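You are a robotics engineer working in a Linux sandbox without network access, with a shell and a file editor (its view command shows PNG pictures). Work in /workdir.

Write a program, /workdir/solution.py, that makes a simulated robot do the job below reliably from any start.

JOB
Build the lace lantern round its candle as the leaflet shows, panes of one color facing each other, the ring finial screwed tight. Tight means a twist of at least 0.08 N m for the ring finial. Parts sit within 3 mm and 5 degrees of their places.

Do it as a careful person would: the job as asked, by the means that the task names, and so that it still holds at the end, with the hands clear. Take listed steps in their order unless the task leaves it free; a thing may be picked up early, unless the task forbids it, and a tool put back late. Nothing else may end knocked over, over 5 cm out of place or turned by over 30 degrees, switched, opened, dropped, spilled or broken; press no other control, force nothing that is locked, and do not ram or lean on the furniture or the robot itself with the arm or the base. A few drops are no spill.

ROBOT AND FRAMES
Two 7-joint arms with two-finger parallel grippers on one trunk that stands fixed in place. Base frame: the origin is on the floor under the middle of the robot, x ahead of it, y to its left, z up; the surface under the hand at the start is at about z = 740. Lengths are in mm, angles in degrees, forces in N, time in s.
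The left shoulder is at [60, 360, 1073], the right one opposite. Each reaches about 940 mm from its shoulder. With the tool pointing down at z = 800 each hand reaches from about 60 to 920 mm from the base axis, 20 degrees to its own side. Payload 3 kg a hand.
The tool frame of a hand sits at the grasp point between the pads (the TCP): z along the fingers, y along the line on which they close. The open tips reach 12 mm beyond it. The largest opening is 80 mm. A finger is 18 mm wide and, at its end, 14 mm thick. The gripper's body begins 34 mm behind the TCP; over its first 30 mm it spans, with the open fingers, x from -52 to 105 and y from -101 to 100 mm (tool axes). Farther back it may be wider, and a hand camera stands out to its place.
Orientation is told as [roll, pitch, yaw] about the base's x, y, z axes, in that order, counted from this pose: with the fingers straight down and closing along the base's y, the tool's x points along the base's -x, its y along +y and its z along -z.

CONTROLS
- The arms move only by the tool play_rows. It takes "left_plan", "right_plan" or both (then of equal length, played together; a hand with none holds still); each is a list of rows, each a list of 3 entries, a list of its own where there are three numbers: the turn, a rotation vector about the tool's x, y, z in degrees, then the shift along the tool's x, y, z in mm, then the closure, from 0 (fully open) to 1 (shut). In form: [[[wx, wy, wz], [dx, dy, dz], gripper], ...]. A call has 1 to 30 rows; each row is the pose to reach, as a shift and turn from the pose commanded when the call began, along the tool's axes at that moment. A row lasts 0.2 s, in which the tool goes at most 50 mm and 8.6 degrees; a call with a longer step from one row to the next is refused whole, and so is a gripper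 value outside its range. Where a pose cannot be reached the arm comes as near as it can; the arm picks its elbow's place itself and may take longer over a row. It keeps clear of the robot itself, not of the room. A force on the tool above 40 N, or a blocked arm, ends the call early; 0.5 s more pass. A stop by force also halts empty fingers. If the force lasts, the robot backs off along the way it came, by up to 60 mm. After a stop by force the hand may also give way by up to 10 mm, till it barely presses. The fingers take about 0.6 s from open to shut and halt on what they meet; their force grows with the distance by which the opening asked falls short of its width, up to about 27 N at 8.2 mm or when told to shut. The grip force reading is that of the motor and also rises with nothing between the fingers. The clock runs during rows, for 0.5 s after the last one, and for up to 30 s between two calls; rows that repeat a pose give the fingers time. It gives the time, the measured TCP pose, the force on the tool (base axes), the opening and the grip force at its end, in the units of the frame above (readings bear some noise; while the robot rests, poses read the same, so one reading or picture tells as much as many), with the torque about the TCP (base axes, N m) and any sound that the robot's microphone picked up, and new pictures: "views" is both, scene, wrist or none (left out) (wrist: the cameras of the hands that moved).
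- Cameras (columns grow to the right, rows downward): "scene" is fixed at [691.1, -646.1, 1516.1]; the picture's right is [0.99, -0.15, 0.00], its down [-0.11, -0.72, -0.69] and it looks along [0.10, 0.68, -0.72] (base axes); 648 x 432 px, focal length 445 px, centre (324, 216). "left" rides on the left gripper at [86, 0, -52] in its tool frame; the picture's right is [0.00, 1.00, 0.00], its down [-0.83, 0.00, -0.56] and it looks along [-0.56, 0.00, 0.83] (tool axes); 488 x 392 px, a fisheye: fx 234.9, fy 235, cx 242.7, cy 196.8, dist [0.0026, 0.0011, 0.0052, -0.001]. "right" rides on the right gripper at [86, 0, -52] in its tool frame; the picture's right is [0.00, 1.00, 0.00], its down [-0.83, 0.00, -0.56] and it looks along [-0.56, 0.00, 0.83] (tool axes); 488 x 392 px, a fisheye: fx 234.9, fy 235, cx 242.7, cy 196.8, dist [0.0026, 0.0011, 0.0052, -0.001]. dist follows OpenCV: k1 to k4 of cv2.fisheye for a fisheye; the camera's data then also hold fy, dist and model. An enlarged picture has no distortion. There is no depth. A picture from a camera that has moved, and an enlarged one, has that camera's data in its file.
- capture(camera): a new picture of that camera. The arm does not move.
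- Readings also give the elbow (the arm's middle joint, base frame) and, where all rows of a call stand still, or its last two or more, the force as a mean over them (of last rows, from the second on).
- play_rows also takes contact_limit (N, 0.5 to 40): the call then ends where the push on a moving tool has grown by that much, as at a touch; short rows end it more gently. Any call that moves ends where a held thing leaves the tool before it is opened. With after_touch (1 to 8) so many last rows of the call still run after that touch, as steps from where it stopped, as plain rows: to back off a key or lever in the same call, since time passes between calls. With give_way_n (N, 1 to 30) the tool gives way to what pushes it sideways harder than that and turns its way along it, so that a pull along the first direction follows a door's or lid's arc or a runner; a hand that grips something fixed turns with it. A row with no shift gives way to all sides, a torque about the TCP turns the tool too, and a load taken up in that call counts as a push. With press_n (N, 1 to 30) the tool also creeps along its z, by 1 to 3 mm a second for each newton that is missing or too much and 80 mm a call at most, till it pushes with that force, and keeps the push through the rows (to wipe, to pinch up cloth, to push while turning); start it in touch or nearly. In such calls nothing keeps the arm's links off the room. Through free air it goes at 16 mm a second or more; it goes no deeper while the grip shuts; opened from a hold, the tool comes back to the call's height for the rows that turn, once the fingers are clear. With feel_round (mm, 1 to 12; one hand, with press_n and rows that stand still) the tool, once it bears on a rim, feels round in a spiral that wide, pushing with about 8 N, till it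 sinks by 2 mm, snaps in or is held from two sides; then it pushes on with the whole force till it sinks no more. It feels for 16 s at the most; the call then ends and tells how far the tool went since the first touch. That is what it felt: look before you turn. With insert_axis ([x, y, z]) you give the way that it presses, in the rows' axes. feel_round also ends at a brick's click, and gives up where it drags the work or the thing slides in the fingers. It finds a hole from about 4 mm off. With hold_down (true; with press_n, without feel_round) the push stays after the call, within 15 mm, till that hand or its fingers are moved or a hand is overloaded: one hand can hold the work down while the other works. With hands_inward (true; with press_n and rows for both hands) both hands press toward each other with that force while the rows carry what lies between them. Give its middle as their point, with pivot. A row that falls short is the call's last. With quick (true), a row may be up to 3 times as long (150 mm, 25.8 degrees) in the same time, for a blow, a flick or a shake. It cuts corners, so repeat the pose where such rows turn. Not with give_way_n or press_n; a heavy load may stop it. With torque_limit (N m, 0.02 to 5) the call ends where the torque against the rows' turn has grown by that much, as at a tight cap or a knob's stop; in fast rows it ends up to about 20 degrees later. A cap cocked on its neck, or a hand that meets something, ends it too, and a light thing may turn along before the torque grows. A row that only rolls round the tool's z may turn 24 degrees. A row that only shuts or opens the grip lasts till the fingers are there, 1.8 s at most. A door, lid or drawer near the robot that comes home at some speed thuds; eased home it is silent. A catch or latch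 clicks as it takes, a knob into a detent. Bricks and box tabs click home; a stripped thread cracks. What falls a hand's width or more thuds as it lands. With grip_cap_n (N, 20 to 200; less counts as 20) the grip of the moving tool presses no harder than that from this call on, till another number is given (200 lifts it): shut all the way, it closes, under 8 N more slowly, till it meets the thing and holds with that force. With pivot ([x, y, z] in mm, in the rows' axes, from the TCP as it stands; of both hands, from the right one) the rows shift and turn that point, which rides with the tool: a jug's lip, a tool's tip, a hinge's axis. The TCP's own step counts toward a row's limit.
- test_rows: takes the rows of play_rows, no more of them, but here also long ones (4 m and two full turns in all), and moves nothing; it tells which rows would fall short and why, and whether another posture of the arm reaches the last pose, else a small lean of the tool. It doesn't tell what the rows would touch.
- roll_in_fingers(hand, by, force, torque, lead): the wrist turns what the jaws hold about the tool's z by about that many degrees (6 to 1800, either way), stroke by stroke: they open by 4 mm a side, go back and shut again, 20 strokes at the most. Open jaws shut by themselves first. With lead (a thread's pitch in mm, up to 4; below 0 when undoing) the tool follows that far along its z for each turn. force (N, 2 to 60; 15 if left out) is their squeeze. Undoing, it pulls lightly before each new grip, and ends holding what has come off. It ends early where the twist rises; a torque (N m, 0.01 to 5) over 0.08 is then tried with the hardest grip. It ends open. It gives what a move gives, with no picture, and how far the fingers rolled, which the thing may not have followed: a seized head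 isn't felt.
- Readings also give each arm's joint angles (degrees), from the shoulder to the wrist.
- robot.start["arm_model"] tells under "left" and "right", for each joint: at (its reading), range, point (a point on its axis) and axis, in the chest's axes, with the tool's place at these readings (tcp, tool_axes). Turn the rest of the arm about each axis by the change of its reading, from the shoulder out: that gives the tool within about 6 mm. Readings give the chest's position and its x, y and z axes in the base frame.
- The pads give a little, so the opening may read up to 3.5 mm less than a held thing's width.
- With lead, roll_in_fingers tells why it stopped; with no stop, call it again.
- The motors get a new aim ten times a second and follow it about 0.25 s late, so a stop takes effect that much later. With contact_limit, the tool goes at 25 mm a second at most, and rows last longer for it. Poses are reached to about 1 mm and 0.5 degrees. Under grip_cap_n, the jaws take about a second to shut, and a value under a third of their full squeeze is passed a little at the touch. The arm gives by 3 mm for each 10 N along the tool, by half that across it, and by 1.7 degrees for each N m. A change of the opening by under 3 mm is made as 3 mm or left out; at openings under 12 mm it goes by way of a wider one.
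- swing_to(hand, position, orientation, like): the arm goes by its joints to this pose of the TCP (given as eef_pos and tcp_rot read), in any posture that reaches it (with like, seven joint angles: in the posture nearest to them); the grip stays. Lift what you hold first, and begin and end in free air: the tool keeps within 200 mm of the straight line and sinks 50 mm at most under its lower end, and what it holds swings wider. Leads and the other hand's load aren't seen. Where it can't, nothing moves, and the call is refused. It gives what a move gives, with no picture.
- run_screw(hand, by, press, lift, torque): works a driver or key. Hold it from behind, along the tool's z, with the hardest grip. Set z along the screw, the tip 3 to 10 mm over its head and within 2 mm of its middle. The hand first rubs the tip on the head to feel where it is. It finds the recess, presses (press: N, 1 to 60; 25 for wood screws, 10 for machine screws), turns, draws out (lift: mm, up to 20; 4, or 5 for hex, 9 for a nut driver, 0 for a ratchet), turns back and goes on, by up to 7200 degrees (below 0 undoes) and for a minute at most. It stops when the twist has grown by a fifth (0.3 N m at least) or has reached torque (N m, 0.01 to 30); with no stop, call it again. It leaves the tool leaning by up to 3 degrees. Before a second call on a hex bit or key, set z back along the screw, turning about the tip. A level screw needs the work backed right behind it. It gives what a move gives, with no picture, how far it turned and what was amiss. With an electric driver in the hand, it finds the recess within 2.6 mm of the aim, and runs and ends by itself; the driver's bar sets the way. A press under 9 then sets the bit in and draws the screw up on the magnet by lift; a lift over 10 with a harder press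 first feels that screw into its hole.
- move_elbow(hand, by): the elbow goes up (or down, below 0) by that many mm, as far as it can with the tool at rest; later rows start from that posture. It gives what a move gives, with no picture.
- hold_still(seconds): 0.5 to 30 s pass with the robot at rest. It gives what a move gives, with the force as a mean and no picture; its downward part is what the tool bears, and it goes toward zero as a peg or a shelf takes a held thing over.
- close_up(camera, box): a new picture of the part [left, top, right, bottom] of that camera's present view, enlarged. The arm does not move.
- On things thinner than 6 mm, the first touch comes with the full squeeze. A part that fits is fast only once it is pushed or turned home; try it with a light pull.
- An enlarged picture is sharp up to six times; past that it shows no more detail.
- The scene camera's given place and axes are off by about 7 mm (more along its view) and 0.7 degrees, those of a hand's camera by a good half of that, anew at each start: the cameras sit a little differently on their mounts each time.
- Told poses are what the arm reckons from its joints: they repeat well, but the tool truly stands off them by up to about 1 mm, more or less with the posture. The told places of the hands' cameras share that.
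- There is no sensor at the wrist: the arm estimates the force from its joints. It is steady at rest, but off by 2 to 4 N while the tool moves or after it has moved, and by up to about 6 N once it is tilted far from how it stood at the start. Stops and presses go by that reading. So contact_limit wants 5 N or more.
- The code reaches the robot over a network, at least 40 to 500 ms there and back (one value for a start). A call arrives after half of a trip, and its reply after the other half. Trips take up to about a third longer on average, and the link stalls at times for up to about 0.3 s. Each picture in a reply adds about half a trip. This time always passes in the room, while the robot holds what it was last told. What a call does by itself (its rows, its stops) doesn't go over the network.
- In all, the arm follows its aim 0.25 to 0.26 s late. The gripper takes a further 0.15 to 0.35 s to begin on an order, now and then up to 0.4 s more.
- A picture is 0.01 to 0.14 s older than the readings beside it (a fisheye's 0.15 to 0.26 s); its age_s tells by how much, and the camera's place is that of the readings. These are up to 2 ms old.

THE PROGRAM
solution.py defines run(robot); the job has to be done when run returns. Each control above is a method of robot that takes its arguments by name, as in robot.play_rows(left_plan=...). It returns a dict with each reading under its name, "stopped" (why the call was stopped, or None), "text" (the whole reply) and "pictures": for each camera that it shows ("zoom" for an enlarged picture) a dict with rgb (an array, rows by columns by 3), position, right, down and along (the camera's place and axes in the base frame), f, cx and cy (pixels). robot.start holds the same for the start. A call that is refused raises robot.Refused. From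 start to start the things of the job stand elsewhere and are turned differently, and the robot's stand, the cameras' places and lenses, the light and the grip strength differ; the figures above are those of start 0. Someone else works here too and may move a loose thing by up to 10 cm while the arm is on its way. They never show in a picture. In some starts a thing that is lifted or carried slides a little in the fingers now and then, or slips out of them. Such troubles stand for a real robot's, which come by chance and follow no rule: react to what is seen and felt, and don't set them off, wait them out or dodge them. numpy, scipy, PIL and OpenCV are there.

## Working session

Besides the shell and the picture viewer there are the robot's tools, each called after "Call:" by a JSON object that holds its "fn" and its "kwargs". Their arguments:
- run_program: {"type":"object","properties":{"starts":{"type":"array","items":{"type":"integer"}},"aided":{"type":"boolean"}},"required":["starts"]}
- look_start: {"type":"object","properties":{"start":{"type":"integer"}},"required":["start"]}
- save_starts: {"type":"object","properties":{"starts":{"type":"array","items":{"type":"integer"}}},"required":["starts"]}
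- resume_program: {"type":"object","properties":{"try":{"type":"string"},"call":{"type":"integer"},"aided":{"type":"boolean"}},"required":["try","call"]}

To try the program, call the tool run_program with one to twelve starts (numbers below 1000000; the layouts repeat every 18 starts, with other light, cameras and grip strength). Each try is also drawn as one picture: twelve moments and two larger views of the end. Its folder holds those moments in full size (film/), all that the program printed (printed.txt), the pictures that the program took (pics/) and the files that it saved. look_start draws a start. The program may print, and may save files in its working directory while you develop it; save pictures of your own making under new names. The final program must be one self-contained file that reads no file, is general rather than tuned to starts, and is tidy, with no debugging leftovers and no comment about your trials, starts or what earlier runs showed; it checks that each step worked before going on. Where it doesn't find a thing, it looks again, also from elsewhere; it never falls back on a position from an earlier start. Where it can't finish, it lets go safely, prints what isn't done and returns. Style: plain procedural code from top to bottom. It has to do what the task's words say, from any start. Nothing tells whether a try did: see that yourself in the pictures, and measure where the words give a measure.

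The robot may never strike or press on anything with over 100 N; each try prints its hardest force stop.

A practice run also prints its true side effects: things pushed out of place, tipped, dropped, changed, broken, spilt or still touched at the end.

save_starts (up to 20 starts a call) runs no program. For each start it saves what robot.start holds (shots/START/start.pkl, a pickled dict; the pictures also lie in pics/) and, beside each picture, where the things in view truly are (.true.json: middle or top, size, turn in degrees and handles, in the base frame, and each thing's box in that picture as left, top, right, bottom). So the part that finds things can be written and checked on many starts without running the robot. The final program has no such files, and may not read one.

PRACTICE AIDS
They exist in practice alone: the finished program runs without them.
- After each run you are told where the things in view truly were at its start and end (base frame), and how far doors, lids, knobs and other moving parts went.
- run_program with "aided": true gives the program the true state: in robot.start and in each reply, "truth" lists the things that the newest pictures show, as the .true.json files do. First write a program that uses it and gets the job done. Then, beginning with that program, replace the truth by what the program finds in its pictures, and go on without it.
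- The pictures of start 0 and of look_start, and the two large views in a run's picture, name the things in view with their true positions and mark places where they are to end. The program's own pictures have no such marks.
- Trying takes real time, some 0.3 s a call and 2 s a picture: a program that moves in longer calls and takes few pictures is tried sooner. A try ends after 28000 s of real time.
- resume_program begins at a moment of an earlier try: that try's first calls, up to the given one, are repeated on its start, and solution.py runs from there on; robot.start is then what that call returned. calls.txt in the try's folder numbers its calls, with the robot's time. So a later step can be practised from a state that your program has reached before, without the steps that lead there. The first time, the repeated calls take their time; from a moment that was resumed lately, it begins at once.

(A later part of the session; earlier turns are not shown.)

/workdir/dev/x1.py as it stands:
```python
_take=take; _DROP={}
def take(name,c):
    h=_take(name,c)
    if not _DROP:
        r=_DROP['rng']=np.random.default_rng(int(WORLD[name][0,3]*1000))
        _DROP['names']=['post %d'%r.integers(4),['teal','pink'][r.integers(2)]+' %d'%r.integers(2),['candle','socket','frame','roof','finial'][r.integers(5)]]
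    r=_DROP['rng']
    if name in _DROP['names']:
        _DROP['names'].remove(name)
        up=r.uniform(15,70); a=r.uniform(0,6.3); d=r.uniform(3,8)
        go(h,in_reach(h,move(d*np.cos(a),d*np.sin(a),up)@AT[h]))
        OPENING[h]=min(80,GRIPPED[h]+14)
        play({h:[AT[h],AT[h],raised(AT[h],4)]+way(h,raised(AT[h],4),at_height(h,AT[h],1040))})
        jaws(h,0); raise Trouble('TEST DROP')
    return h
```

```bash
cd /workdir; cat src/a_base.py src/b_models.py src/c_motion.py
```

```text
"""Builds the lace lantern: plinth, socket, candle, posts, panes, crown frame, roof, ring finial.

Lengths are in mm, angles in degrees; a pose is a 4 x 4 matrix in the base frame.
"""
import itertools

import cv2
import numpy as np
from numpy.linalg import inv, norm
from scipy.ndimage import gaussian_filter1d
from scipy.spatial import ConvexHull
from scipy.spatial.transform import Rotation

HANDS = ("left", "right")
OTHER = {"left": "right", "right": "left"}
SIDE = {"left": 1, "right": -1}
UP = np.array([0.0, 0.0, 1.0])


class Trouble(Exception):
    """A step did not work out; the text says what was seen or felt."""


# ---------------------------------------------------------------- poses

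def pose_of(shift=(0, 0, 0), turn=(0, 0, 0)):
    pose = np.eye(4)
    pose[:3, :3] = cv2.Rodrigues(np.radians(np.asarray(turn, float)))[0]
    pose[:3, 3] = shift
    return pose


def move(x=0.0, y=0.0, z=0.0):
    return pose_of((x, y, z))


def spin(x=0.0, y=0.0, z=0.0):
    return pose_of(turn=(x, y, z))


def carry(pose, points):
    return np.asarray(points, float) @ pose[:3, :3].T + pose[:3, 3]


def turn_of(pose):
    return Rotation.from_matrix(pose[:3, :3]).as_rotvec(degrees=True)


def yaw_of(pose):
    return np.degrees(np.arctan2(pose[1, 0], pose[0, 0]))


def heading_of(pose):
    return np.degrees(np.arctan2(pose[1, 2], pose[0, 2]))


def lean_of(pose):
    return np.degrees(np.arccos(np.clip(pose[2, 2], -1, 1)))


def gap(a, b):
    """Distance and angle between two poses."""
    return norm(a[:3, 3] - b[:3, 3]), norm(turn_of(inv(a) @ b))


def unit(v):
    return v / np.maximum(norm(v, axis=-1, keepdims=True), 1e-9)


DOWN = spin(y=180)
MOUNT = move(86.3, 0, -52) @ spin(y=-34.23) @ spin(z=90)


# ---------------------------------------------------------------- shapes
# A model holds edge samples (point, tangent, radius of a round outline) and convex solids.

def line(a, b, radius=0.0, step=3.0):
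    a, b = np.array(a, float), np.array(b, float)
    count = max(1, int((norm(b - a) - 1) / step))
    along = 0.5 + (np.arange(count) - (count - 1) / 2) * step / norm(b - a)
    return np.c_[a + along[:, None] * (b - a), np.tile(unit(b - a), (count, 1)), np.full(count, radius)]


def oblong(half_x, half_y, z, x=0.0, y=0.0):
    return np.array([[x + i * half_x, y + j * half_y, z] for i, j in ((1, 1), (-1, 1), (-1, -1), (1, -1))], float)


def disc(radius, z, count=16):
    angle = np.arange(count) * 2 * np.pi / count
    return np.c_[radius * np.cos(angle), radius * np.sin(angle), np.full(count, z)]


def loop(corners, step=3.0):
    return np.vstack([line(a, b, step=step) for a, b in zip(corners, np.roll(corners, -1, 0))])


def rungs(lower, upper, step=3.0):
    return np.vstack([line(a, b, step=step) for a, b in zip(lower, upper)])


def circle(radius, z, count=40, tube=0.0):
    points = disc(radius, z, count)
    return np.c_[points, unit(np.cross(UP, points)), np.full(count, tube)]


def flanks(radius, low, high):
    return np.vstack([line((0, 0, low), (0, 0, high), side * radius, 1.5) for side in (1, -1)])


def block(x, y, z):
    return np.array(list(itertools.product(x, y, z)), float)


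def drum(radius, low, high):
    return np.r_[disc(radius, low), disc(radius, high)]


def cage(half_x, half_y, low, high):
    lower, upper = oblong(half_x, half_y, low), oblong(half_x, half_y, high)
    return np.r_[loop(lower), loop(upper), rungs(lower, upper)]


def placed(pose, edges):
    return np.c_[carry(pose, edges[:, :3]), edges[:, 3:6] @ pose[:3, :3].T, edges[:, 6]]


def model(edges, solids, **more):
    faces = [np.unique(ConvexHull(corners).equations.round(4), axis=0) for corners in solids]
    return dict(more, edges=np.vstack(edges), faces=faces, solids=solids, corners=np.vstack(solids))


def bulk(*solids):
    return model([np.zeros((0, 7))], list(solids))


QUARTERS = [spin(z=90 * k) for k in range(4)]
POCKETS = oblong(42, 42, 20)
SLOTS = (-78, -26, 26, 78)


def plinth_model():
    return model([cage(59, 59, 0, 20), circle(24.5, 20)] + [loop(oblong(9.3, 9.3, 20, x, y)) for x, y, _ in POCKETS],
                 [block((-59, 59), (-59, 59), (0, 20))], period=90, colour="brown",
                 spots=np.r_[oblong(54, 20, 20), oblong(20, 54, 20), disc(34, 20, 8), oblong(54, 54, 20)])


def socket_model():
    return model([circle(24, 30), circle(20.4, 30), circle(24, 0), flanks(24, 0, 30)], [drum(24, 0, 30)],
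                 period=0, colour="gold", spots=np.r_[disc(21, 30, 8), disc(10, 30, 4)])


def candle_model():
    return model([circle(16.8, 48), circle(18.3, 46.1), circle(18.3, 0.3), flanks(18.35, 0, 46)],
                 [np.r_[drum(18.3, 0, 46.1), disc(16.8, 48)]],
                 period=0, colour="yellow", spots=np.r_[disc(13, 48, 8), disc(8, 20, 4)])


def post_model():
    notch = np.array([[9, -9], [9, -2.7], [5, -2.7], [5, 2.7], [9, 2.7]])
    section = np.vstack([carry(quarter, np.c_[notch, np.zeros(5)]) for quarter in QUARTERS])
    lips = section[abs(section).max(1) > 8]
    return model([loop(section, 1.5), loop(section + 136 * UP, 1.5), rungs(lips, lips + 136 * UP, 6)],
                 [block((-9, 9), (-9, 9), (0, 136))], period=90, colour="white",
                 spots=np.r_[oblong(5.5, 5.5, 136), oblong(2, 2, 136), oblong(5, 5, 110), oblong(5, 5, 80)])


def pane_model(colour):
    return model([cage(2, 36.5, 0, 109)], [block((-2, 2), (-36.5, 36.5), (0, 109))], period=180, colour=colour,
                 spots=np.r_[block([0], np.linspace(-33, 33, 7), [107]), block([0], (-33, 33), (95, 80))])


def frame_model():
    bars = [carry(quarter, block((27, 57), (-57, 57), (0, 18))) for quarter in QUARTERS]
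    return model([cage(57, 57, 0, 18), cage(27, 27, 0, 18)], bars, period=90, colour="brown",
                 spots=np.r_[oblong(52, 20, 18), oblong(20, 52, 18), oblong(33, 33, 18), oblong(52, 52, 18)])


def roof_model():
    eave, neck, top, half = 12.5, 36.7, 51.7, 12.0
    eaves, shoulders = oblong(50, 50, eave), oblong(half, half, neck)
    return model([loop(oblong(50, 50, 9)), loop(eaves), rungs(eaves, shoulders), cage(half, half, neck, top)],
                 [np.r_[oblong(50, 50, 9), eaves, shoulders], block((-half, half), (-half, half), (neck, top)),
                  block((-26.5, 26.5), (-26.5, 26.5), (0, 9)), drum(3, top, 61)],
                 period=90, colour="teal", spots=np.r_[oblong(44, 44, 15), oblong(44, 15, 15), oblong(15, 44, 15)])


def finial_model():
    hub, middle, bend, wire = 11.8, 26.7, 13.1, 2.7
    ring = move(z=middle) @ spin(x=90)
    rims = [placed(ring, circle(bend, 0, 28, side * wire)) for side in (1, -1)]
    rims += [line((0, -0.8, middle), (0, 0.8, middle), side * (bend + wire), 0.1) for side in (1, -1)]
    arcs = [carry(ring @ spin(z=30 * k) @ move(bend) @ spin(x=90), drum(wire - 0.3, -3.5, 3.5)) for k in range(12)]
    return model(rims + [circle(9.7, 0.5, 24), circle(9.9, hub, 24), flanks(9.9, 0.5, hub)], [drum(9.8, 0, hub)] + arcs,
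                 period=180, colour="gold", spots=np.r_[carry(ring, disc(bend, 0, 10)), disc(5, 6, 4)])


def stand_model(length, breadth, height):
    return model([cage(length / 2, breadth / 2, 0, height)],
                 [block((-length / 2, length / 2), (-breadth / 2, breadth / 2), (0, height))])


def rack_model(stand, part, foot, colour, spots):
    """A stand together with the four parts that it holds."""
    seats = [move(x, 0, foot) for x in SLOTS]
    return model([stand["edges"]] + [placed(seat, part["edges"][::2]) for seat in seats if colour == "white"],
                 stand["solids"] + [carry(seat, part["corners"]) for seat in seats], period=180, colour=colour,
                 spots=np.vstack([carry(seat, spots) for seat in seats]), seats=seats)


def finger_model(opening):
    """The borders between the black pads and the white fingers, and what of the hand hides things."""
    edges, solids = [], [block((-33, 33), (-101, 101), (-105, -33))]
    for side in (1, -1):
        pose = np.diag([1.0, side, 1, 1]) @ move(y=opening / 2)
        edges += [placed(pose, line((8.58, 9.49, 8), (8.75, 9.41, -5), step=0.7)),
                  placed(pose, line((7, 8.11, -5), (-7, 8.0, -5.06), step=0.7))]
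        solids += [carry(pose, block((-9, 9), (0, 14), (-5, 12))),
                   carry(pose, np.r_[block((-9, 9), (8, 15), [-5]), block((-10.5, 10.5), (12, 27), (-20, -34))])]
    return model(edges, solids)


MODELS = {"plinth": plinth_model(), "socket": socket_model(), "candle": candle_model(), "post": post_model(),
          "teal": pane_model("teal"), "pink": pane_model("pink"), "frame": frame_model(), "roof": roof_model(),
          "finial": finial_model(), "poststand": stand_model(200, 52, 22), "panestand": stand_model(196, 94, 20)}
MODELS["tower"] = bulk(block((-60, 60), (-60, 60), (0, 151)), np.r_[oblong(52, 52, 154), oblong(14, 14, 180)],
                       drum(18, 150, 202))
MODELS["postrack"] = rack_model(MODELS["poststand"], MODELS["post"], 6, "white", oblong(4, 4, 136))
MODELS["panerack"] = rack_model(MODELS["panestand"], MODELS["teal"], 5, "pane", block([0], (-32, 32), (80, 98)))


SLENDER = ("post", "teal", "pink")    # the parts that come in racks and are the same at both ends


def kind(name):
    return name.split()[0]


def shape(name):
    return MODELS[kind(name)]


def corners(name, pose):
    return carry(pose, shape(name)["corners"])


def bounds(name):
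    return np.percentile(shape(name)["corners"], (0, 100), axis=0)


def middle_of(name, pose):
    return carry(pose, bounds(name).mean(0))


# ---------------------------------------------------------------- the arms

LINK = {}                              # the robot and its latest readings
AT = {}                                # where each tool is
OPENING = {}                           # the opening last asked of each gripper
BIAS = {}                              # what a pose reading lacks to agree with the camera's place
WORLD = {}                             # the pose of each thing found
SEATED = {}                            # the parts in place, each with its seat on the plinth
HELD = {}                              # for a hand that holds a part: its name and its pose in the tool frame
GRIPPED = {}                           # the width of what each hand gripped last
ROUTE = {}                             # for each part: where it was taken from, then where it was going
TRIED = []                             # the grasps used so far on parts that were not parked: name, hand, grasp
SHORT = "it fell short"


def call(control, **arguments):
    try:
        reply = getattr(LINK["robot"], control)(**arguments)
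    except LINK["robot"].Refused as refusal:
        raise Trouble("%s was refused: %s" % (control, refusal))
    LINK.update({k: v for k, v in reply.items() if k.startswith(HANDS)})
    return reply


def told(hand):
    pose = np.eye(4)
    pose[:3, :3] = Rotation.from_euler("xyz", LINK[hand + "_tcp_rot"], degrees=True).as_matrix()
    pose[:3, 3] = np.array(LINK[hand + "_eef_pos"]) + BIAS[hand]
    return pose @ DOWN


def note(hand, tool):
    AT[hand] = tool
    if hand in HELD:
        WORLD[HELD[hand][0]] = tool @ HELD[hand][1]


def width(hand):
    return LINK[hand + "_gripper_width"]


def shoulder(hand):
    return np.array([60.0, 360.0 * SIDE[hand], 1073.0])


def bearing(hand, point):
    return np.degrees(np.arctan2(point[1] - shoulder(hand)[1], point[0] - shoulder(hand)[0]))


def split(hand, tool):
    """A tool pose as place, lean (a level rotation vector) and yaw within the wrist's range."""
    axis = np.cross(-UP, tool[:3, 2])
    lean = unit(axis) * np.degrees(np.arctan2(norm(axis), -tool[2, 2]))
    middle = bearing(hand, tool[:3, 3]) - 45 * SIDE[hand]
    yaw = (yaw_of(pose_of(turn=-lean) @ tool @ DOWN) - middle + 180) % 360 - 180 + middle
    return np.r_[tool[:3, 3], lean, yaw]


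def join(parts):
    return pose_of(parts[:3], parts[3:6]) @ spin(z=parts[6]) @ DOWN


def way(hand, start, goal, speed=220.0):
    """Poses, one a row, that lead smoothly from start to goal."""
    a, b = split(hand, start), split(hand, goal)
    rows = max(norm((b - a)[:3]) / (speed * 0.2), (norm((b - a)[3:6]) + abs(b[6] - a[6])) / 8.0)
    if rows < 0.02:
        return [goal]
    ramp = int(min(3, np.ceil(2 * rows)))
    pace = np.convolve(np.ones(int(np.ceil(rows))), np.ones(ramp))
    return [join(a + (b - a) * s) for s in np.cumsum(pace) / pace.sum()]


def play(paths, **options):
    """Plays a list of poses for each hand named; gives the reason for an early end, or None."""
    count = max(len(path) for path in paths.values())
    paths = {hand: path + path[-1:] * (count - len(path)) for hand, path in paths.items()}
    done = 0
    while done < count:
        end = min(count, done + 30)
        while any(gap(AT[hand], pose)[1] > 170 for hand in paths for pose in paths[hand][done:end]):
            end -= 1
        plans = {}
        for hand, path in paths.items():
            steps = [inv(AT[hand]) @ pose for pose in path[done:end]]
            plans[hand + "_plan"] = [[turn_of(s).tolist(), s[:3, 3].tolist(), 1 - OPENING[hand] / 80] for s in steps]
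        stopped = call("play_rows", **plans, **options)["stopped"]
        for hand, path in paths.items():
            distance, angle = gap(told(hand), path[end - 1])
            if not stopped and (distance > 3 or angle > 2):
                stopped = SHORT
            note(hand, told(hand) if stopped else path[end - 1])
        if stopped:
            return stopped
        done = end
    return None


def go(hand, *goals, speed=220.0):
    """Moves through free air by way of the given poses."""
    path = []
    for goal in goals:
        path += way(hand, path[-1] if path else AT[hand], goal, speed)
    stopped = play({hand: path})
    if stopped == SHORT and gap(AT[hand], goals[-1])[0] < 15:
        stopped = play({hand: way(hand, AT[hand], goals[-1], 60)})
    if stopped:
        raise Trouble("the %s hand was stopped on its way: %s" % (hand, stopped))


def feel(hand, goal, speed=20.0, limit=8.0):
    """Moves slowly toward a pose and stops at a touch; gives the distance that was left."""
    play({hand: way(hand, AT[hand], goal, speed)}, contact_limit=limit)
    return gap(told(hand), goal)[0]


def jaws(hand, opening):
    OPENING[hand] = float(np.clip(opening, 0, 80))
    play({hand: [AT[hand]]})
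    return width(hand)


# ---------------------------------------------------------------- pictures

LENS = {}                              # each hand camera's fisheye data
EYE = {}                               # each hand camera's true pose on its tool


def camera_pose(picture):
    u, _, vt = np.linalg.svd(np.c_[picture["right"], picture["down"], picture["along"]])
    pose = move(*picture["position"])
    pose[:3, :3] = u @ vt
    return pose


def photo(hand, points, margin=4.0):
    """An enlarged picture from a hand's camera that takes in the given points."""
    lens = LENS[hand]
    seen = carry(inv(AT[hand] @ EYE[hand]), points).reshape(-1, 3)
    angle = np.minimum(np.arctan2(norm(seen[:, :2], axis=1), seen[:, 2]), 0.85)
    pixels = unit(seen[:, :2]) * angle[:, None] * lens["f"] + [lens["cx"], lens["cy"]]
    size = np.array(lens["rgb"].shape[1::-1], float)
    middle = (pixels.min(0) + pixels.max(0)) / 2
    half = np.maximum(np.ptp(pixels, axis=0) / 2 + margin, 32)
    box = np.r_[np.clip(middle - half, 0, size - 40), np.clip(middle + half, 40, size)]
    picture = call("close_up", camera=hand, box=box.tolist())["pictures"]["zoom"]
    note(hand, camera_pose(picture) @ inv(MOUNT))
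    return {"image": picture["rgb"].astype(np.float32), "f": picture["f"], "hand": hand, "tool": AT[hand],
            "centre": np.array([picture["cx"], picture["cy"]]) - 0.5, "width": width(hand)}


def wake(robot):
    for record in (LINK, WORLD, HELD, ROUTE, TRIED, SEATED, TINT, MAT):
        record.clear()
    LINK.update(robot.start, robot=robot)
    for hand in HANDS:
        LENS[hand] = robot.start["pictures"][hand]
        AT[hand] = camera_pose(LENS[hand]) @ inv(MOUNT)
        BIAS[hand] = AT[hand][:3, 3] - robot.start[hand + "_eef_pos"]
        EYE[hand] = MOUNT
        OPENING[hand] = 80.0
```

```bash
cd /workdir; ./mk.sh dev/dbg.py dev/x1.py; python3 dev/mock.py 0 2>&1 | tail -5; cat src/d_vision.py
```

```text
built
[18] Setback with the plinth: TEST DROP.
[146] Setback with the post 1: TEST DROP.
[284] Setback with the pink 1: TEST DROP.
[437] The lantern is built and its finial is tight.
439 calls 12 s


# ---------------------------------------------------------------- seeing edges

TINT = {}                              # the mat's colour in each hand's camera
MAT = {}                               # the outline of the mat
TABLE = 740.0


def eye_of(view):
    return view["tool"] @ EYE[view["hand"]]


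def project(view, points):
    seen = carry(inv(eye_of(view)), points)
    return view["f"] * seen[..., :2] / np.maximum(seen[..., 2:], 1.0) + view["centre"]


def rays(view, pixels):
    return np.c_[(pixels - view["centre"]) / view["f"], np.ones(len(pixels))] @ eye_of(view)[:3, :3].T


def within(view, pixels, border=4):
    return ((pixels > border) & (pixels < np.array(view["image"].shape[1::-1]) - 1 - border)).all(-1)


def hidden(points, eye, solid, pose, grown):
    """Which points the solids of a model, grown by so much, hide from the eye."""
    points, eye = carry(inv(pose), points), carry(inv(pose), eye)
    result = np.zeros(len(points), bool)
    for faces in solid["faces"]:
        near = points @ faces[:, :3].T + faces[:, 3] - grown
        slope = (eye - points) @ faces[:, :3].T + 1e-9
        enter = np.where(slope < 0, -near / slope, 0).max(1).clip(0)
        result |= enter < np.where(slope > 0, -near / slope, 1).min(1).clip(None, 1)
    return result


def things(*but):
    return [(shape(name), pose) for name, pose in WORLD.items() if name not in but]


def screens(view, others):
    """What may stand between the camera and a thing: the hand and these others."""
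    if "fingers" not in view:
        view["fingers"] = finger_model(view["width"])
    return [(view["fingers"], view["tool"])] + others


def outline(view, solid, pose, others):
    """The edge samples of a model that the view shows: points, pixels and normals in the picture."""
    edges, eye = placed(pose, solid["edges"]), eye_of(view)[:3, 3]
    points, tangents, radius = edges[:, :3], edges[:, 3:6], edges[:, 6:]
    toward = eye - points
    across = toward - tangents * (toward * tangents).sum(1, keepdims=True)
    sine = np.clip(radius / norm(across, axis=1, keepdims=True), -0.9, 0.9)
    points = points + radius * (sine * unit(across) + np.sqrt(1 - sine ** 2) * np.cross(tangents, unit(across)))
    keep = within(view, project(view, points)) & (norm(across, axis=1) > 0.2 * norm(toward, axis=1))
    keep &= (points - eye) @ eye_of(view)[:3, 2] > 20
    for other, place, grown in [(solid, pose, -0.25)] + [(other, place, 1.0) for other, place in others]:
        keep[keep] = ~hidden(points[keep], eye, other, place, grown)
    pixels = project(view, points[keep])
    along = unit(project(view, points[keep] + 0.1 * tangents[keep]) - pixels)
    return points[keep], pixels, np.c_[along[:, 1], -along[:, 0]]


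def nearest_edges(view, pixels, normals, reach):
    """For each pixel the clearest edge within reach along its normal, and whether there is one."""
    steps = np.arange(-np.ceil(reach.max()) - 3, np.ceil(reach.max()) + 3.1, 0.5)
    along, profile = np.c_[-normals[:, 1], normals[:, 0]], 0
    for k in (-2, -1, 0, 1, 2):
        at = (pixels[:, None] + steps[:, None] * normals[:, None] + k * along[:, None]).astype(np.float32)
        profile = profile + cv2.remap(view["image"], at, None, cv2.INTER_CUBIC, borderMode=cv2.BORDER_REPLICATE) / 5
    slope = 2 * norm(gaussian_filter1d(profile, 1.4, axis=1, order=1), axis=2)
    peak = (slope >= np.roll(slope, 1, 1)) & (slope > np.roll(slope, -1, 1)) & (abs(steps) <= reach[:, None])
    worth = peak * (slope > 2.5) * slope / (slope + 15) * np.exp(-(steps / reach[:, None]) ** 2)
    best, row = worth.argmax(1).clip(1, len(steps) - 2), np.arange(len(pixels))
    before, at, after = slope[row, best - 1], slope[row, best], slope[row, best + 1]
    offset = steps[best] + 0.25 * np.clip((before - after) / np.minimum(before - 2 * at + after, -1e-6), -2, 2)
    return pixels + offset[:, None] * normals, worth[row, best] > 0


def sightings(view, solid, pose, others, reach):
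    """A row for each edge sample in view: point, normal and offset of the plane it is seen in, noise, found."""
    points, pixels, normals = outline(view, solid, pose, others)
    if not len(points):
        return np.zeros((0, 9))
    eye = eye_of(view)[:3, 3]
    pixel = (points - eye) @ eye_of(view)[:3, 2] / view["f"]
    seen, found = nearest_edges(view, pixels, normals, np.clip(reach / pixel, 1.5 + reach / 2, 25))
    planes = unit(np.cross(rays(view, seen), rays(view, seen + np.c_[-normals[:, 1], normals[:, 0]])))
    return np.c_[points, planes, planes @ eye, np.hypot(0.25 * pixel, 0.15), found]


def fit(views, solid, pose, spread, others=None, pivot=None, start=None, reaches=(2.5, 1.6, 1.0, 0.6, 0.6)):
    """Draws a model onto the edges in the views; gives its pose and the share of its edges that were found.

    It may shift along and turn about the axes of pivot by about spread. The others may hide it.
    """
    pivot = move(*pose[:3, 3]) if pivot is None else pivot
    prior, pose, share = pose, pose if start is None else start, 0.0
    for reach in reaches:
        rows = np.vstack([sightings(v, solid, pose, [] if others is None else screens(v, others), reach)
                          for v in views])
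        count, rows = len(rows), rows[rows[:, 8] > 0]
        if len(rows) < 12:
            return pose, 0.0
        own, planes, noise = carry(inv(pose), rows[:, :3]), rows[:, 3:6], rows[:, 7]
        for _ in range(4):
            points = carry(pose, own)
            error = (points * planes).sum(1) - rows[:, 6]
            weight = min(1, 20 / len(rows)) / noise ** 2 / (1 + (error / (noise + reach / 5)) ** 2) ** 2
            levers = np.cross(points - pivot[:3, 3], planes) * np.pi / 180
            slopes = np.c_[planes @ pivot[:3, :3], levers @ pivot[:3, :3]]
            moved = inv(pivot) @ pose @ inv(prior) @ pivot
            stiffness = 1 / np.square(spread)
            step = np.linalg.solve(slopes.T * weight @ slopes + np.diag(stiffness),
                                   -slopes.T @ (weight * error) - stiffness * np.r_[moved[:3, 3], turn_of(moved)])
            pose = pivot @ pose_of(step[:3], step[3:]) @ inv(pivot) @ pose
        share = (abs(error) < 2.5 * noise).sum() / count
    return pose, share


def best_fit(views, solid, pose, spread, others, pivot, moves):
    """Fits a model from where it is thought to be, and from where one of these moves matches it best."""
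    start = moves[sum(match(view, solid, pose, screens(view, others), moves, 1.5) for view in views).argmax()]
    near, far = [fit(views, solid, first @ pose, spread, others, first @ pivot) for first in (np.eye(4), start)]
    return far if far[1] > near[1] + 0.03 else near


def edge_maps(view, shrink):
    """How clearly an edge runs through each pixel of the shrunk picture, for eight directions."""
    if ("edges", shrink) not in view:
        image = cv2.resize(view["image"], None, fx=1 / shrink, fy=1 / shrink, interpolation=cv2.INTER_AREA)
        dx, dy = cv2.Sobel(image, -1, 1, 0) / 8, cv2.Sobel(image, -1, 0, 1) / 8
        slopes = np.array([norm(dx * np.cos(a) + dy * np.sin(a), axis=2) for a in np.arange(8) * np.pi / 8], "f4")
        clear = np.maximum(slopes - 1.5 * np.roll(slopes, 4, 0) - 1, 0)
        view["edges", shrink] = np.array([cv2.GaussianBlur(c / (c + 8), (0, 0), 0.6) for c in clear])
    return view["edges", shrink]


def match(view, solid, pose, others, moves, grain):
    """How well the model's edges meet the picture's after each of these small moves; grain is their spacing."""
    points, _, normals = outline(view, solid, pose, others)
    if len(points) < 12:
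        return np.zeros(len(moves))
    skip = len(points) // 150 + 1
    points, normals = points[::skip], normals[::skip]
    pixel = np.median((points - eye_of(view)[:3, 3]) @ eye_of(view)[:3, 2]) / view["f"]
    shrink = int(np.clip(round(0.6 * grain / pixel), 1, 10))
    maps = edge_maps(view, shrink)
    direction = np.round(np.arctan2(normals[:, 1], normals[:, 0]) * 8 / np.pi).astype(int) % 8
    moved = points @ moves[:, :3, :3].transpose(0, 2, 1) + moves[:, None, :3, 3]
    at = ((project(view, moved) + 0.5) / shrink).astype(int).clip(0, np.array(maps.shape[:0:-1]) - 1)
    return maps[direction, at[..., 1], at[..., 0]].mean(1)


def nudges(pivot, *ranges):
    """All combinations of three shifts along and three turns about the axes of pivot, as moves."""
    grid = np.array(list(itertools.product(*ranges)), float)
    moves = np.tile(np.eye(4), (len(grid), 1, 1))
    moves[:, :3, :3], moves[:, :3, 3] = Rotation.from_rotvec(grid[:, 3:], degrees=True).as_matrix(), grid[:, :3]
    return pivot @ moves @ inv(pivot)


def span(half, step):
    return np.arange(-(half // step), half // step + 1) * step


def distinct(poses, apart, count):
    """The first few of the poses that lie so far apart."""
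    kept = []
    for pose in poses:
        if len(kept) < count and all(norm((pose - other)[:3, 3]) > apart for other in kept):
            kept.append(pose)
    return kept


def calibrate(hand, tilt=None):
    """Finds how the camera truly sits on the hand from where it sees the open fingers.

    With tilt, a level rotation vector, the camera is turned by just that and only its place is sought.
    """
    views = [photo(hand, carry(AT[hand], block((-9, 9), (side * 40, side * 58), (-8, 12))), 18) for side in (1, -1)]
    tool, fingers, eye = AT[hand], dict(finger_model(80), faces=[]), eye_of(views[0])
    pivot, prior, spread = move(*eye[:3, 3]), tool, (5, 5, 5, 0.4, 0.4, 0.4)
    if tilt is not None:
        prior, spread = pivot @ pose_of(turn=-tilt) @ inv(pivot) @ tool, (5, 5, 5, 0.01, 0.01, 0.4)
    moves = nudges(eye, span(14, 1), span(14, 1), span(20, 2), [0], [0], [0])
    worth = sum(match(view, fingers, prior, [], moves, 1.0) for view in views)
    tries = [fit(views, fingers, prior, spread, pivot=pivot, start=start, reaches=(1.2, 0.8, 0.5, 0.4))
             for start in distinct(moves[np.argsort(-worth)[:500]] @ prior, 2.5, 14)]
    seen, share = max(tries, key=lambda result: result[1])
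    if share > 0.85:
        EYE[hand] = inv(seen) @ eye
    return share > 0.85


# ---------------------------------------------------------------- finding things

def chroma(view):
    logs = np.log(cv2.GaussianBlur(view["image"], (0, 0), 0.8) + 3)
    return np.dstack([logs[..., 0] - logs[..., 1], logs[..., 2] - logs[..., 1]])


def learn_tint(view):
    values = chroma(view).reshape(-1, 2)
    bluish = (values[:, 1] - values[:, 0] > 0.12) & (values[:, 0] > -0.4)
    TINT[view["hand"]] = np.median(values[bluish if bluish.any() else ~bluish], axis=0)


def colours(view):
    """A mask for each colour, judged against that of the mat."""
    if "colours" not in view:
        red, blue = np.moveaxis(chroma(view) - TINT[view["hand"]], 2, 0)
        view["colours"] = {"mat": (abs(red) < 0.15) & (blue - red > -0.14) & (blue < 0.2),
                           "white": (abs(red - 0.08) < 0.16) & (abs(blue + 0.22) < 0.15),
                           "brown": (red > 0.3) & (red < 0.7) & (blue < -0.35) & (blue > -0.95),
                           "yellow": (red > 0.02) & (red < 0.38) & (blue < -0.55) & (blue > -1.3),
                           "gold": (red > -0.03) & (blue < -0.5),
                           "teal": (red < -0.25) & (blue > -0.4), "pink": (red > 0.27) & (blue > -0.18)}
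        view["colours"]["pane"] = view["colours"]["teal"] | view["colours"]["pink"]
    return view["colours"]


def shows(view, mask, points):
    pixels = project(view, points)
    inside = within(view, pixels, 0)
    at = np.where(inside[..., None], pixels + 0.5, 0).astype(int)
    return mask[at[..., 1], at[..., 0]] & inside


def cover(view, bodies):
    """The pixels that these models cover."""
    mask = np.zeros(view["image"].shape[:2], np.uint8)
    for solid, pose in bodies:
        for points in solid["solids"]:
            if (carry(inv(eye_of(view)) @ pose, points)[:, 2] > 5).all():
                cv2.fillConvexPoly(mask, cv2.convexHull(project(view, carry(pose, points)).round().astype("i4")), 1)
    return mask > 0


def likeness(view, name, pose):
    """How far the colours inside and round a thing's outline agree with it being there, from 0 to 1."""
    solid, masks = shape(name), colours(view)
    inside = cover(view, [(solid, pose)])
    scale = view["f"] / norm(pose[:3, 3] - eye_of(view)[:3, 3])
    distance = cv2.distanceTransform((~inside).astype(np.uint8), cv2.DIST_L2, 3)
    halo = (distance > 1 + 1.5 * scale) & (distance < 2 + 5 * scale) & ~cover(view, screens(view, things(name)))
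    whole = within(view, project(view, corners(name, pose)), 0).mean()
    tinted = shows(view, masks[solid["colour"]], carry(pose, solid["spots"])).mean()
    bare = masks["mat"][inside].sum() / (inside.sum() + 1)
    spill = masks[solid["colour"]][halo].sum() / (halo.sum() + inside.sum() / 20 + 1)
    return whole * np.sqrt(tinted) * (1 - bare) * (1 - spill)


def resting(name, tilt=0.0, roll=0.0, height=0.0):
    """A thing's pose when it rests tilted so, with its middle over the origin."""
    pose = spin(y=tilt) @ spin(z=roll)
    points = corners(name, pose)
    return move(*-(points.min(0) + points.max(0))[:2] / 2, height - points[:, 2].min()) @ pose


def lying(name):
    return resting(name, 103, 90) if name == "finial" else resting(name, 90)


def rests(name):
    """The ways in which a thing may rest, each with the turn that its search must cover; the usual way first."""
    if name == "lantern":
        return [(spin(z=yaw_of(WORLD[name]) - 45), 90)]
    upright = resting(name, height=5.5 * (kind(name) in SLENDER)), shape(name)["period"]
    fallen = lying(name), 360
    return {"finial": [fallen, upright], "socket": [upright, fallen], "candle": [upright, fallen]}.get(name, [upright])


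def search(view, name, rest, period, cells):
    """The likeliest poses of a thing that rests so on one of these cells of the table."""
    solid, found = shape(name), []
    spots = carry(rest, solid["spots"])
    mask = colours(view)[solid["colour"]] & ~cover(view, screens(view, things(name)))
    breadth = np.ptp(corners(name, rest)[:, :2], axis=0).max()
    for yaw in np.arange(0, period or 1, np.clip(480 / breadth, 3, 10)):
        turned = carry(spin(z=yaw), spots)
        likely = cells[shows(view, mask, cells[:, None] + turned[[0, len(spots) // 2, -1]]).sum(1) > 1]
        share = shows(view, mask, likely[:, None] + turned).mean(1)
        likely, share = likely[share > 0.6], share[share > 0.6]
        tiles = (likely[:, 0] // 60) * 1000 + likely[:, 1] // 60
        for tile in np.unique(tiles):
            places = likely[tiles == tile]
            moves = np.tile(np.eye(4), (len(places), 1, 1))
            moves[:, :3, 3] = places - places.mean(0)
            pose = move(*places.mean(0)) @ spin(z=yaw) @ rest
            worth = match(view, solid, pose, screens(view, []), moves, 3.0) * (0.5 + share[tiles == tile])
            found.append((worth.max(), moves[worth.argmax()] @ pose))
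    return distinct([pose for _, pose in sorted(found, key=lambda item: -item[0])], 10, 4)


def grid(low, high, step):
    x, y = np.meshgrid(np.arange(low[0], high[0], step), np.arange(low[1], high[1], step), indexing="ij")
    return np.c_[x.ravel(), y.ravel(), np.full(x.size, TABLE)]


def patches(cells, seen, gaps, least):
    """The cells of the patches marked on a grid that have at least this share of the largest one's size."""
    marks = np.pad(seen.reshape(len(np.unique(cells[:, 0])), -1).astype(np.uint8), 8)
    marks = cv2.morphologyEx(marks, cv2.MORPH_CLOSE, np.ones((gaps, gaps)))
    marks = cv2.morphologyEx(marks, cv2.MORPH_OPEN, np.ones((max(gaps, 3), max(gaps, 3))))
    labels = cv2.connectedComponents(marks)[1][8:-8, 8:-8].ravel()
    sizes = np.bincount(labels, labels > 0)
    return cells[(labels > 0) & (sizes[labels] >= least * sizes.max())]


def find_mat(views):
    """Notes the outline of the mat that the work lies on."""
    cells = grid((400, -800), (1200, 800), 4)
    patch = patches(cells, np.any([shows(view, colours(view)["mat"], cells) for view in views], axis=0), 1, 1.0)
    if len(patch) < 1000:
        raise Trouble("the mat is not in view")
    MAT["sides"] = ConvexHull(patch[:, :2]).equations


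def on_mat(points):
    """How far inside the mat's outline the points lie."""
    return -(points[..., :2] @ MAT["sides"][:, :2].T + MAT["sides"][:, 2]).max(-1)


def find_leaflet(views):
    """Notes the leaflet, which leans away from the robot, as something to keep clear of."""
    cells = grid((780, -800), (1100, 800), 4)
    white = np.any([shows(v, colours(v)["white"] & ~cover(v, screens(v, things())), cells) for v in views], axis=0)
    bare = np.any([shows(view, colours(view)["mat"], cells) for view in views], axis=0)
    paper = patches(cells, white & ~bare & (on_mat(cells) > 25), 5, 0.08)
    if len(paper) > 50:
        foot = paper[ConvexHull(paper[:, :2]).vertices]
        MODELS["leaflet"], WORLD["leaflet"] = bulk(np.r_[foot, foot + [100, 0, 270], foot + [200, 0, 0]]), np.eye(4)


def refine(views, name, pose, radius):
    """Looks for a resting thing within radius of a pose; gives its pose and how sure that is, from 0 to 1."""
    middle = move(*corners(name, pose).mean(0))
    turns = span(min(radius, 8), 2) if shape(name)["period"] or lean_of(pose) > 20 else [0]
    moves = nudges(middle, span(radius, 1.5), span(radius, 1.5), [0], [0], [0], turns)
    tilts = {"post": (0.7, 0.7), "teal": (0.3, 3), "pink": (0.3, 3)}.get(kind(name), (0.05, 0.05))
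    pivot, spread = pose, (3, 3, 0.5, *tilts, 4)
    if lean_of(pose) > 10:
        pivot, spread = middle, (3, 3, 2 if kind(name) in SLENDER else 0.5, 2, 2, 4)
    pose, share = best_fit(views, shape(name), pose, spread, things(name), pivot, moves)
    return pose, share * max(likeness(view, name, pose) for view in views)


def candidates(views, name, ways):
    """Where a thing may be in wide views, the likeliest first: pose and the hand that saw it."""
    found, cells = [], grid((400, -800), (1100, 800), 3)
    for view, (rest, period) in itertools.product(views, ways):
        for pose in search(view, name, rest, period, cells[on_mat(cells) > 3]):
            pose, share = fit([view], shape(name), pose, (4, 4, 0.3, 0.2, 0.2, 5), things(name))
            found.append((share * likeness(view, name, pose), pose, view["hand"]))
    return [(pose, hand) for worth, pose, hand in sorted(found, key=lambda item: -item[0]) if worth > 0.05]


# ---------------------------------------------------------------- finding a part that has fallen

WEARERS = {"white": ("post", "teal", "pink", "roof", "leaflet"), "teal": ("teal", "roof", "leaflet"),
           "pink": ("pink", "leaflet")}


def evidence(view, name):
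    """For each pixel: 1 where a part's colour shows unexplained, -1 where the part plainly is not, else 0."""
    colour, light, eye = shape(name)["colour"], view["image"].sum(2), eye_of(view)[:3, 3]
    others = {other: pose for other, pose in WORLD.items() if other not in (name, "lantern")}
    others.update({other: WORLD["lantern"] @ seat for other, seat in SEATED.items()})
    tall = [(shape(other), pose) for other, pose in others.items() if corners(other, pose)[:, 2].max() > TABLE + 26]
    alike = [(shape(other), pose) for other, pose in others.items() if kind(other) in WEARERS.get(colour, MODELS)]
    own = colours(view)[colour]
    if colour == "white" and colours(view)["mat"].any():
        own = own & (light > np.median(light[colours(view)["mat"]]))
    own = cv2.morphologyEx(own.astype(np.uint8), cv2.MORPH_OPEN, np.ones((3, 3))) > 0
    explained = cv2.dilate(cover(view, screens(view, alike)).astype(np.uint8), np.ones((5, 5))) > 0
    if colour not in ("teal", "pink"):
        sights = rays(view, np.argwhere(own)[:, ::-1])
        explained[own] |= on_mat(eye + sights * (TABLE - eye[2]) / sights[:, 2:]) < 5
    return np.where(explained, 0, np.where(own, 1, cover(view, tall) - 1.0)).astype(np.float32)


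def support(views, maps, points):
    """The mean evidence that the views give for each point."""
    total = 0
    for view, signs in zip(views, maps):
        at = (project(view, points) + 0.5).astype(int).clip(0, np.array(signs.shape[::-1]) - 1)
        total = total + signs[at[..., 1], at[..., 0]]
    return np.where(points[..., 2] > TABLE - 2, total / len(views), -1)


def sight_lines(view, mask, point):
    """The lines, each as eye and direction, along which the marked pixels near a point are seen."""
    eye, sights = eye_of(view)[:3, 3], unit(rays(view, np.argwhere(mask)[:, ::-1]))
    sights = sights[norm(np.cross(sights, point - eye), axis=1) < 90]
    return np.c_[np.tile(eye, (len(sights), 1)), sights][::len(sights) // 60 + 1]


def struck(half, turns, places, lines):
    """The share of the lines that meets a box in each of its poses."""
    slopes = lines[:, 3:] @ turns + 1e-9
    middles, halves = (places[:, None] - lines[:, :3]) @ turns / slopes, half / abs(slopes)
    return ((middles - halves).max(2) < (middles + halves).min(2)).sum(1) / (len(lines) + 1)


def carve(views, name, cells):
    """The pose, however tilted, in which a part among these cells best accounts for its colour in the views.

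    A swarm of random poses is thinned out and bred anew, in ever finer steps.
    """
    chance, signs = np.random.default_rng(len(TRIED)), [evidence(view, name) for view in views]
    maps = [np.pad(cv2.GaussianBlur(cv2.dilate(s, np.ones((3, 3))), (0, 0), 1)[1:-1, 1:-1], 1) for s in signs]
    middle = bounds(name).mean(0)
    points = chance.permutation(shape(name)["edges"][:, :3])[:60] - middle
    cells = cells[np.argsort(-support(views, maps, cells))[:300]]
    turns, lines = Rotation.random(15000, chance), np.zeros((0, 6))
    places = chance.choice(cells, len(turns)) - turns.apply(chance.choice(points, len(turns)))
    for step in np.geomspace(10, 1.5, 16):
        worth = support(views, maps, points @ turns.inv().as_matrix() + places[:, None]).mean(1)
        worth += 0.7 * struck(bounds(name)[1] - middle, turns.as_matrix(), places, lines)
        best = np.argsort(-worth)[:int(25 * step)]
        if not len(lines):
            lines = np.vstack([sight_lines(view, s > 0, places[best[0]]) for view, s in zip(views, signs)])
        picks = np.r_[best, chance.choice(best, 2500)]
        noise = np.r_[np.zeros((len(best), 6)), chance.normal(0, step, (2500, 6)) * chance.random((2500, 1))]
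        turns = Rotation.from_rotvec(1.5 * noise[:, 3:], degrees=True) * turns[picks]
        places = places[picks] + noise[:, :3]
    return pose_of(places[0], turns[0].as_rotvec(degrees=True)) @ move(*-middle)


def over_mat():
    """A grid of points through all the room over the mat that a part may be in."""
    cells = grid((400, -800), (1100, 800), 7)
    return (cells[on_mat(cells) > -15][:, None] + np.arange(4, 230, 7)[:, None] * UP).reshape(-1, 3)


def settle(views, name, pose):
    """Draws a carved pose onto the edges in close views; gives it and how sure it is, from 0 to 1.

    The foot of a post or pane is taken to be the end nearer to where it was last meant to be.
    """
    middle = move(*bounds(name).mean(0))
    ends, results = [pose, pose @ middle @ spin(y=180) @ inv(middle)], []
    if kind(name) in SLENDER:
        places = [WORLD[name], *ROUTE.get(name, [])]
        ends = [min(ends, key=lambda end: min(gap(end, place)[0] for place in places))]
    for end, roll in itertools.product(ends, range(0, {"post": 90, "finial": 180}.get(kind(name), 1), 15)):
        start = end @ spin(z=roll)
        moves = nudges(start @ middle, span(3, 3), span(3, 3), span(6, 3), span(4, 2), span(6, 2), [0])
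        results.append(best_fit(views, shape(name), start, (4, 4, 4, 4, 4, 8), things(name), start @ middle, moves))
    pose, share = max(results, key=lambda result: result[1])
    pose = move(z=max(0, TABLE - corners(name, pose)[:, 2].min())) @ pose
    return pose, share * max(likeness(view, name, pose) for view in views)
```

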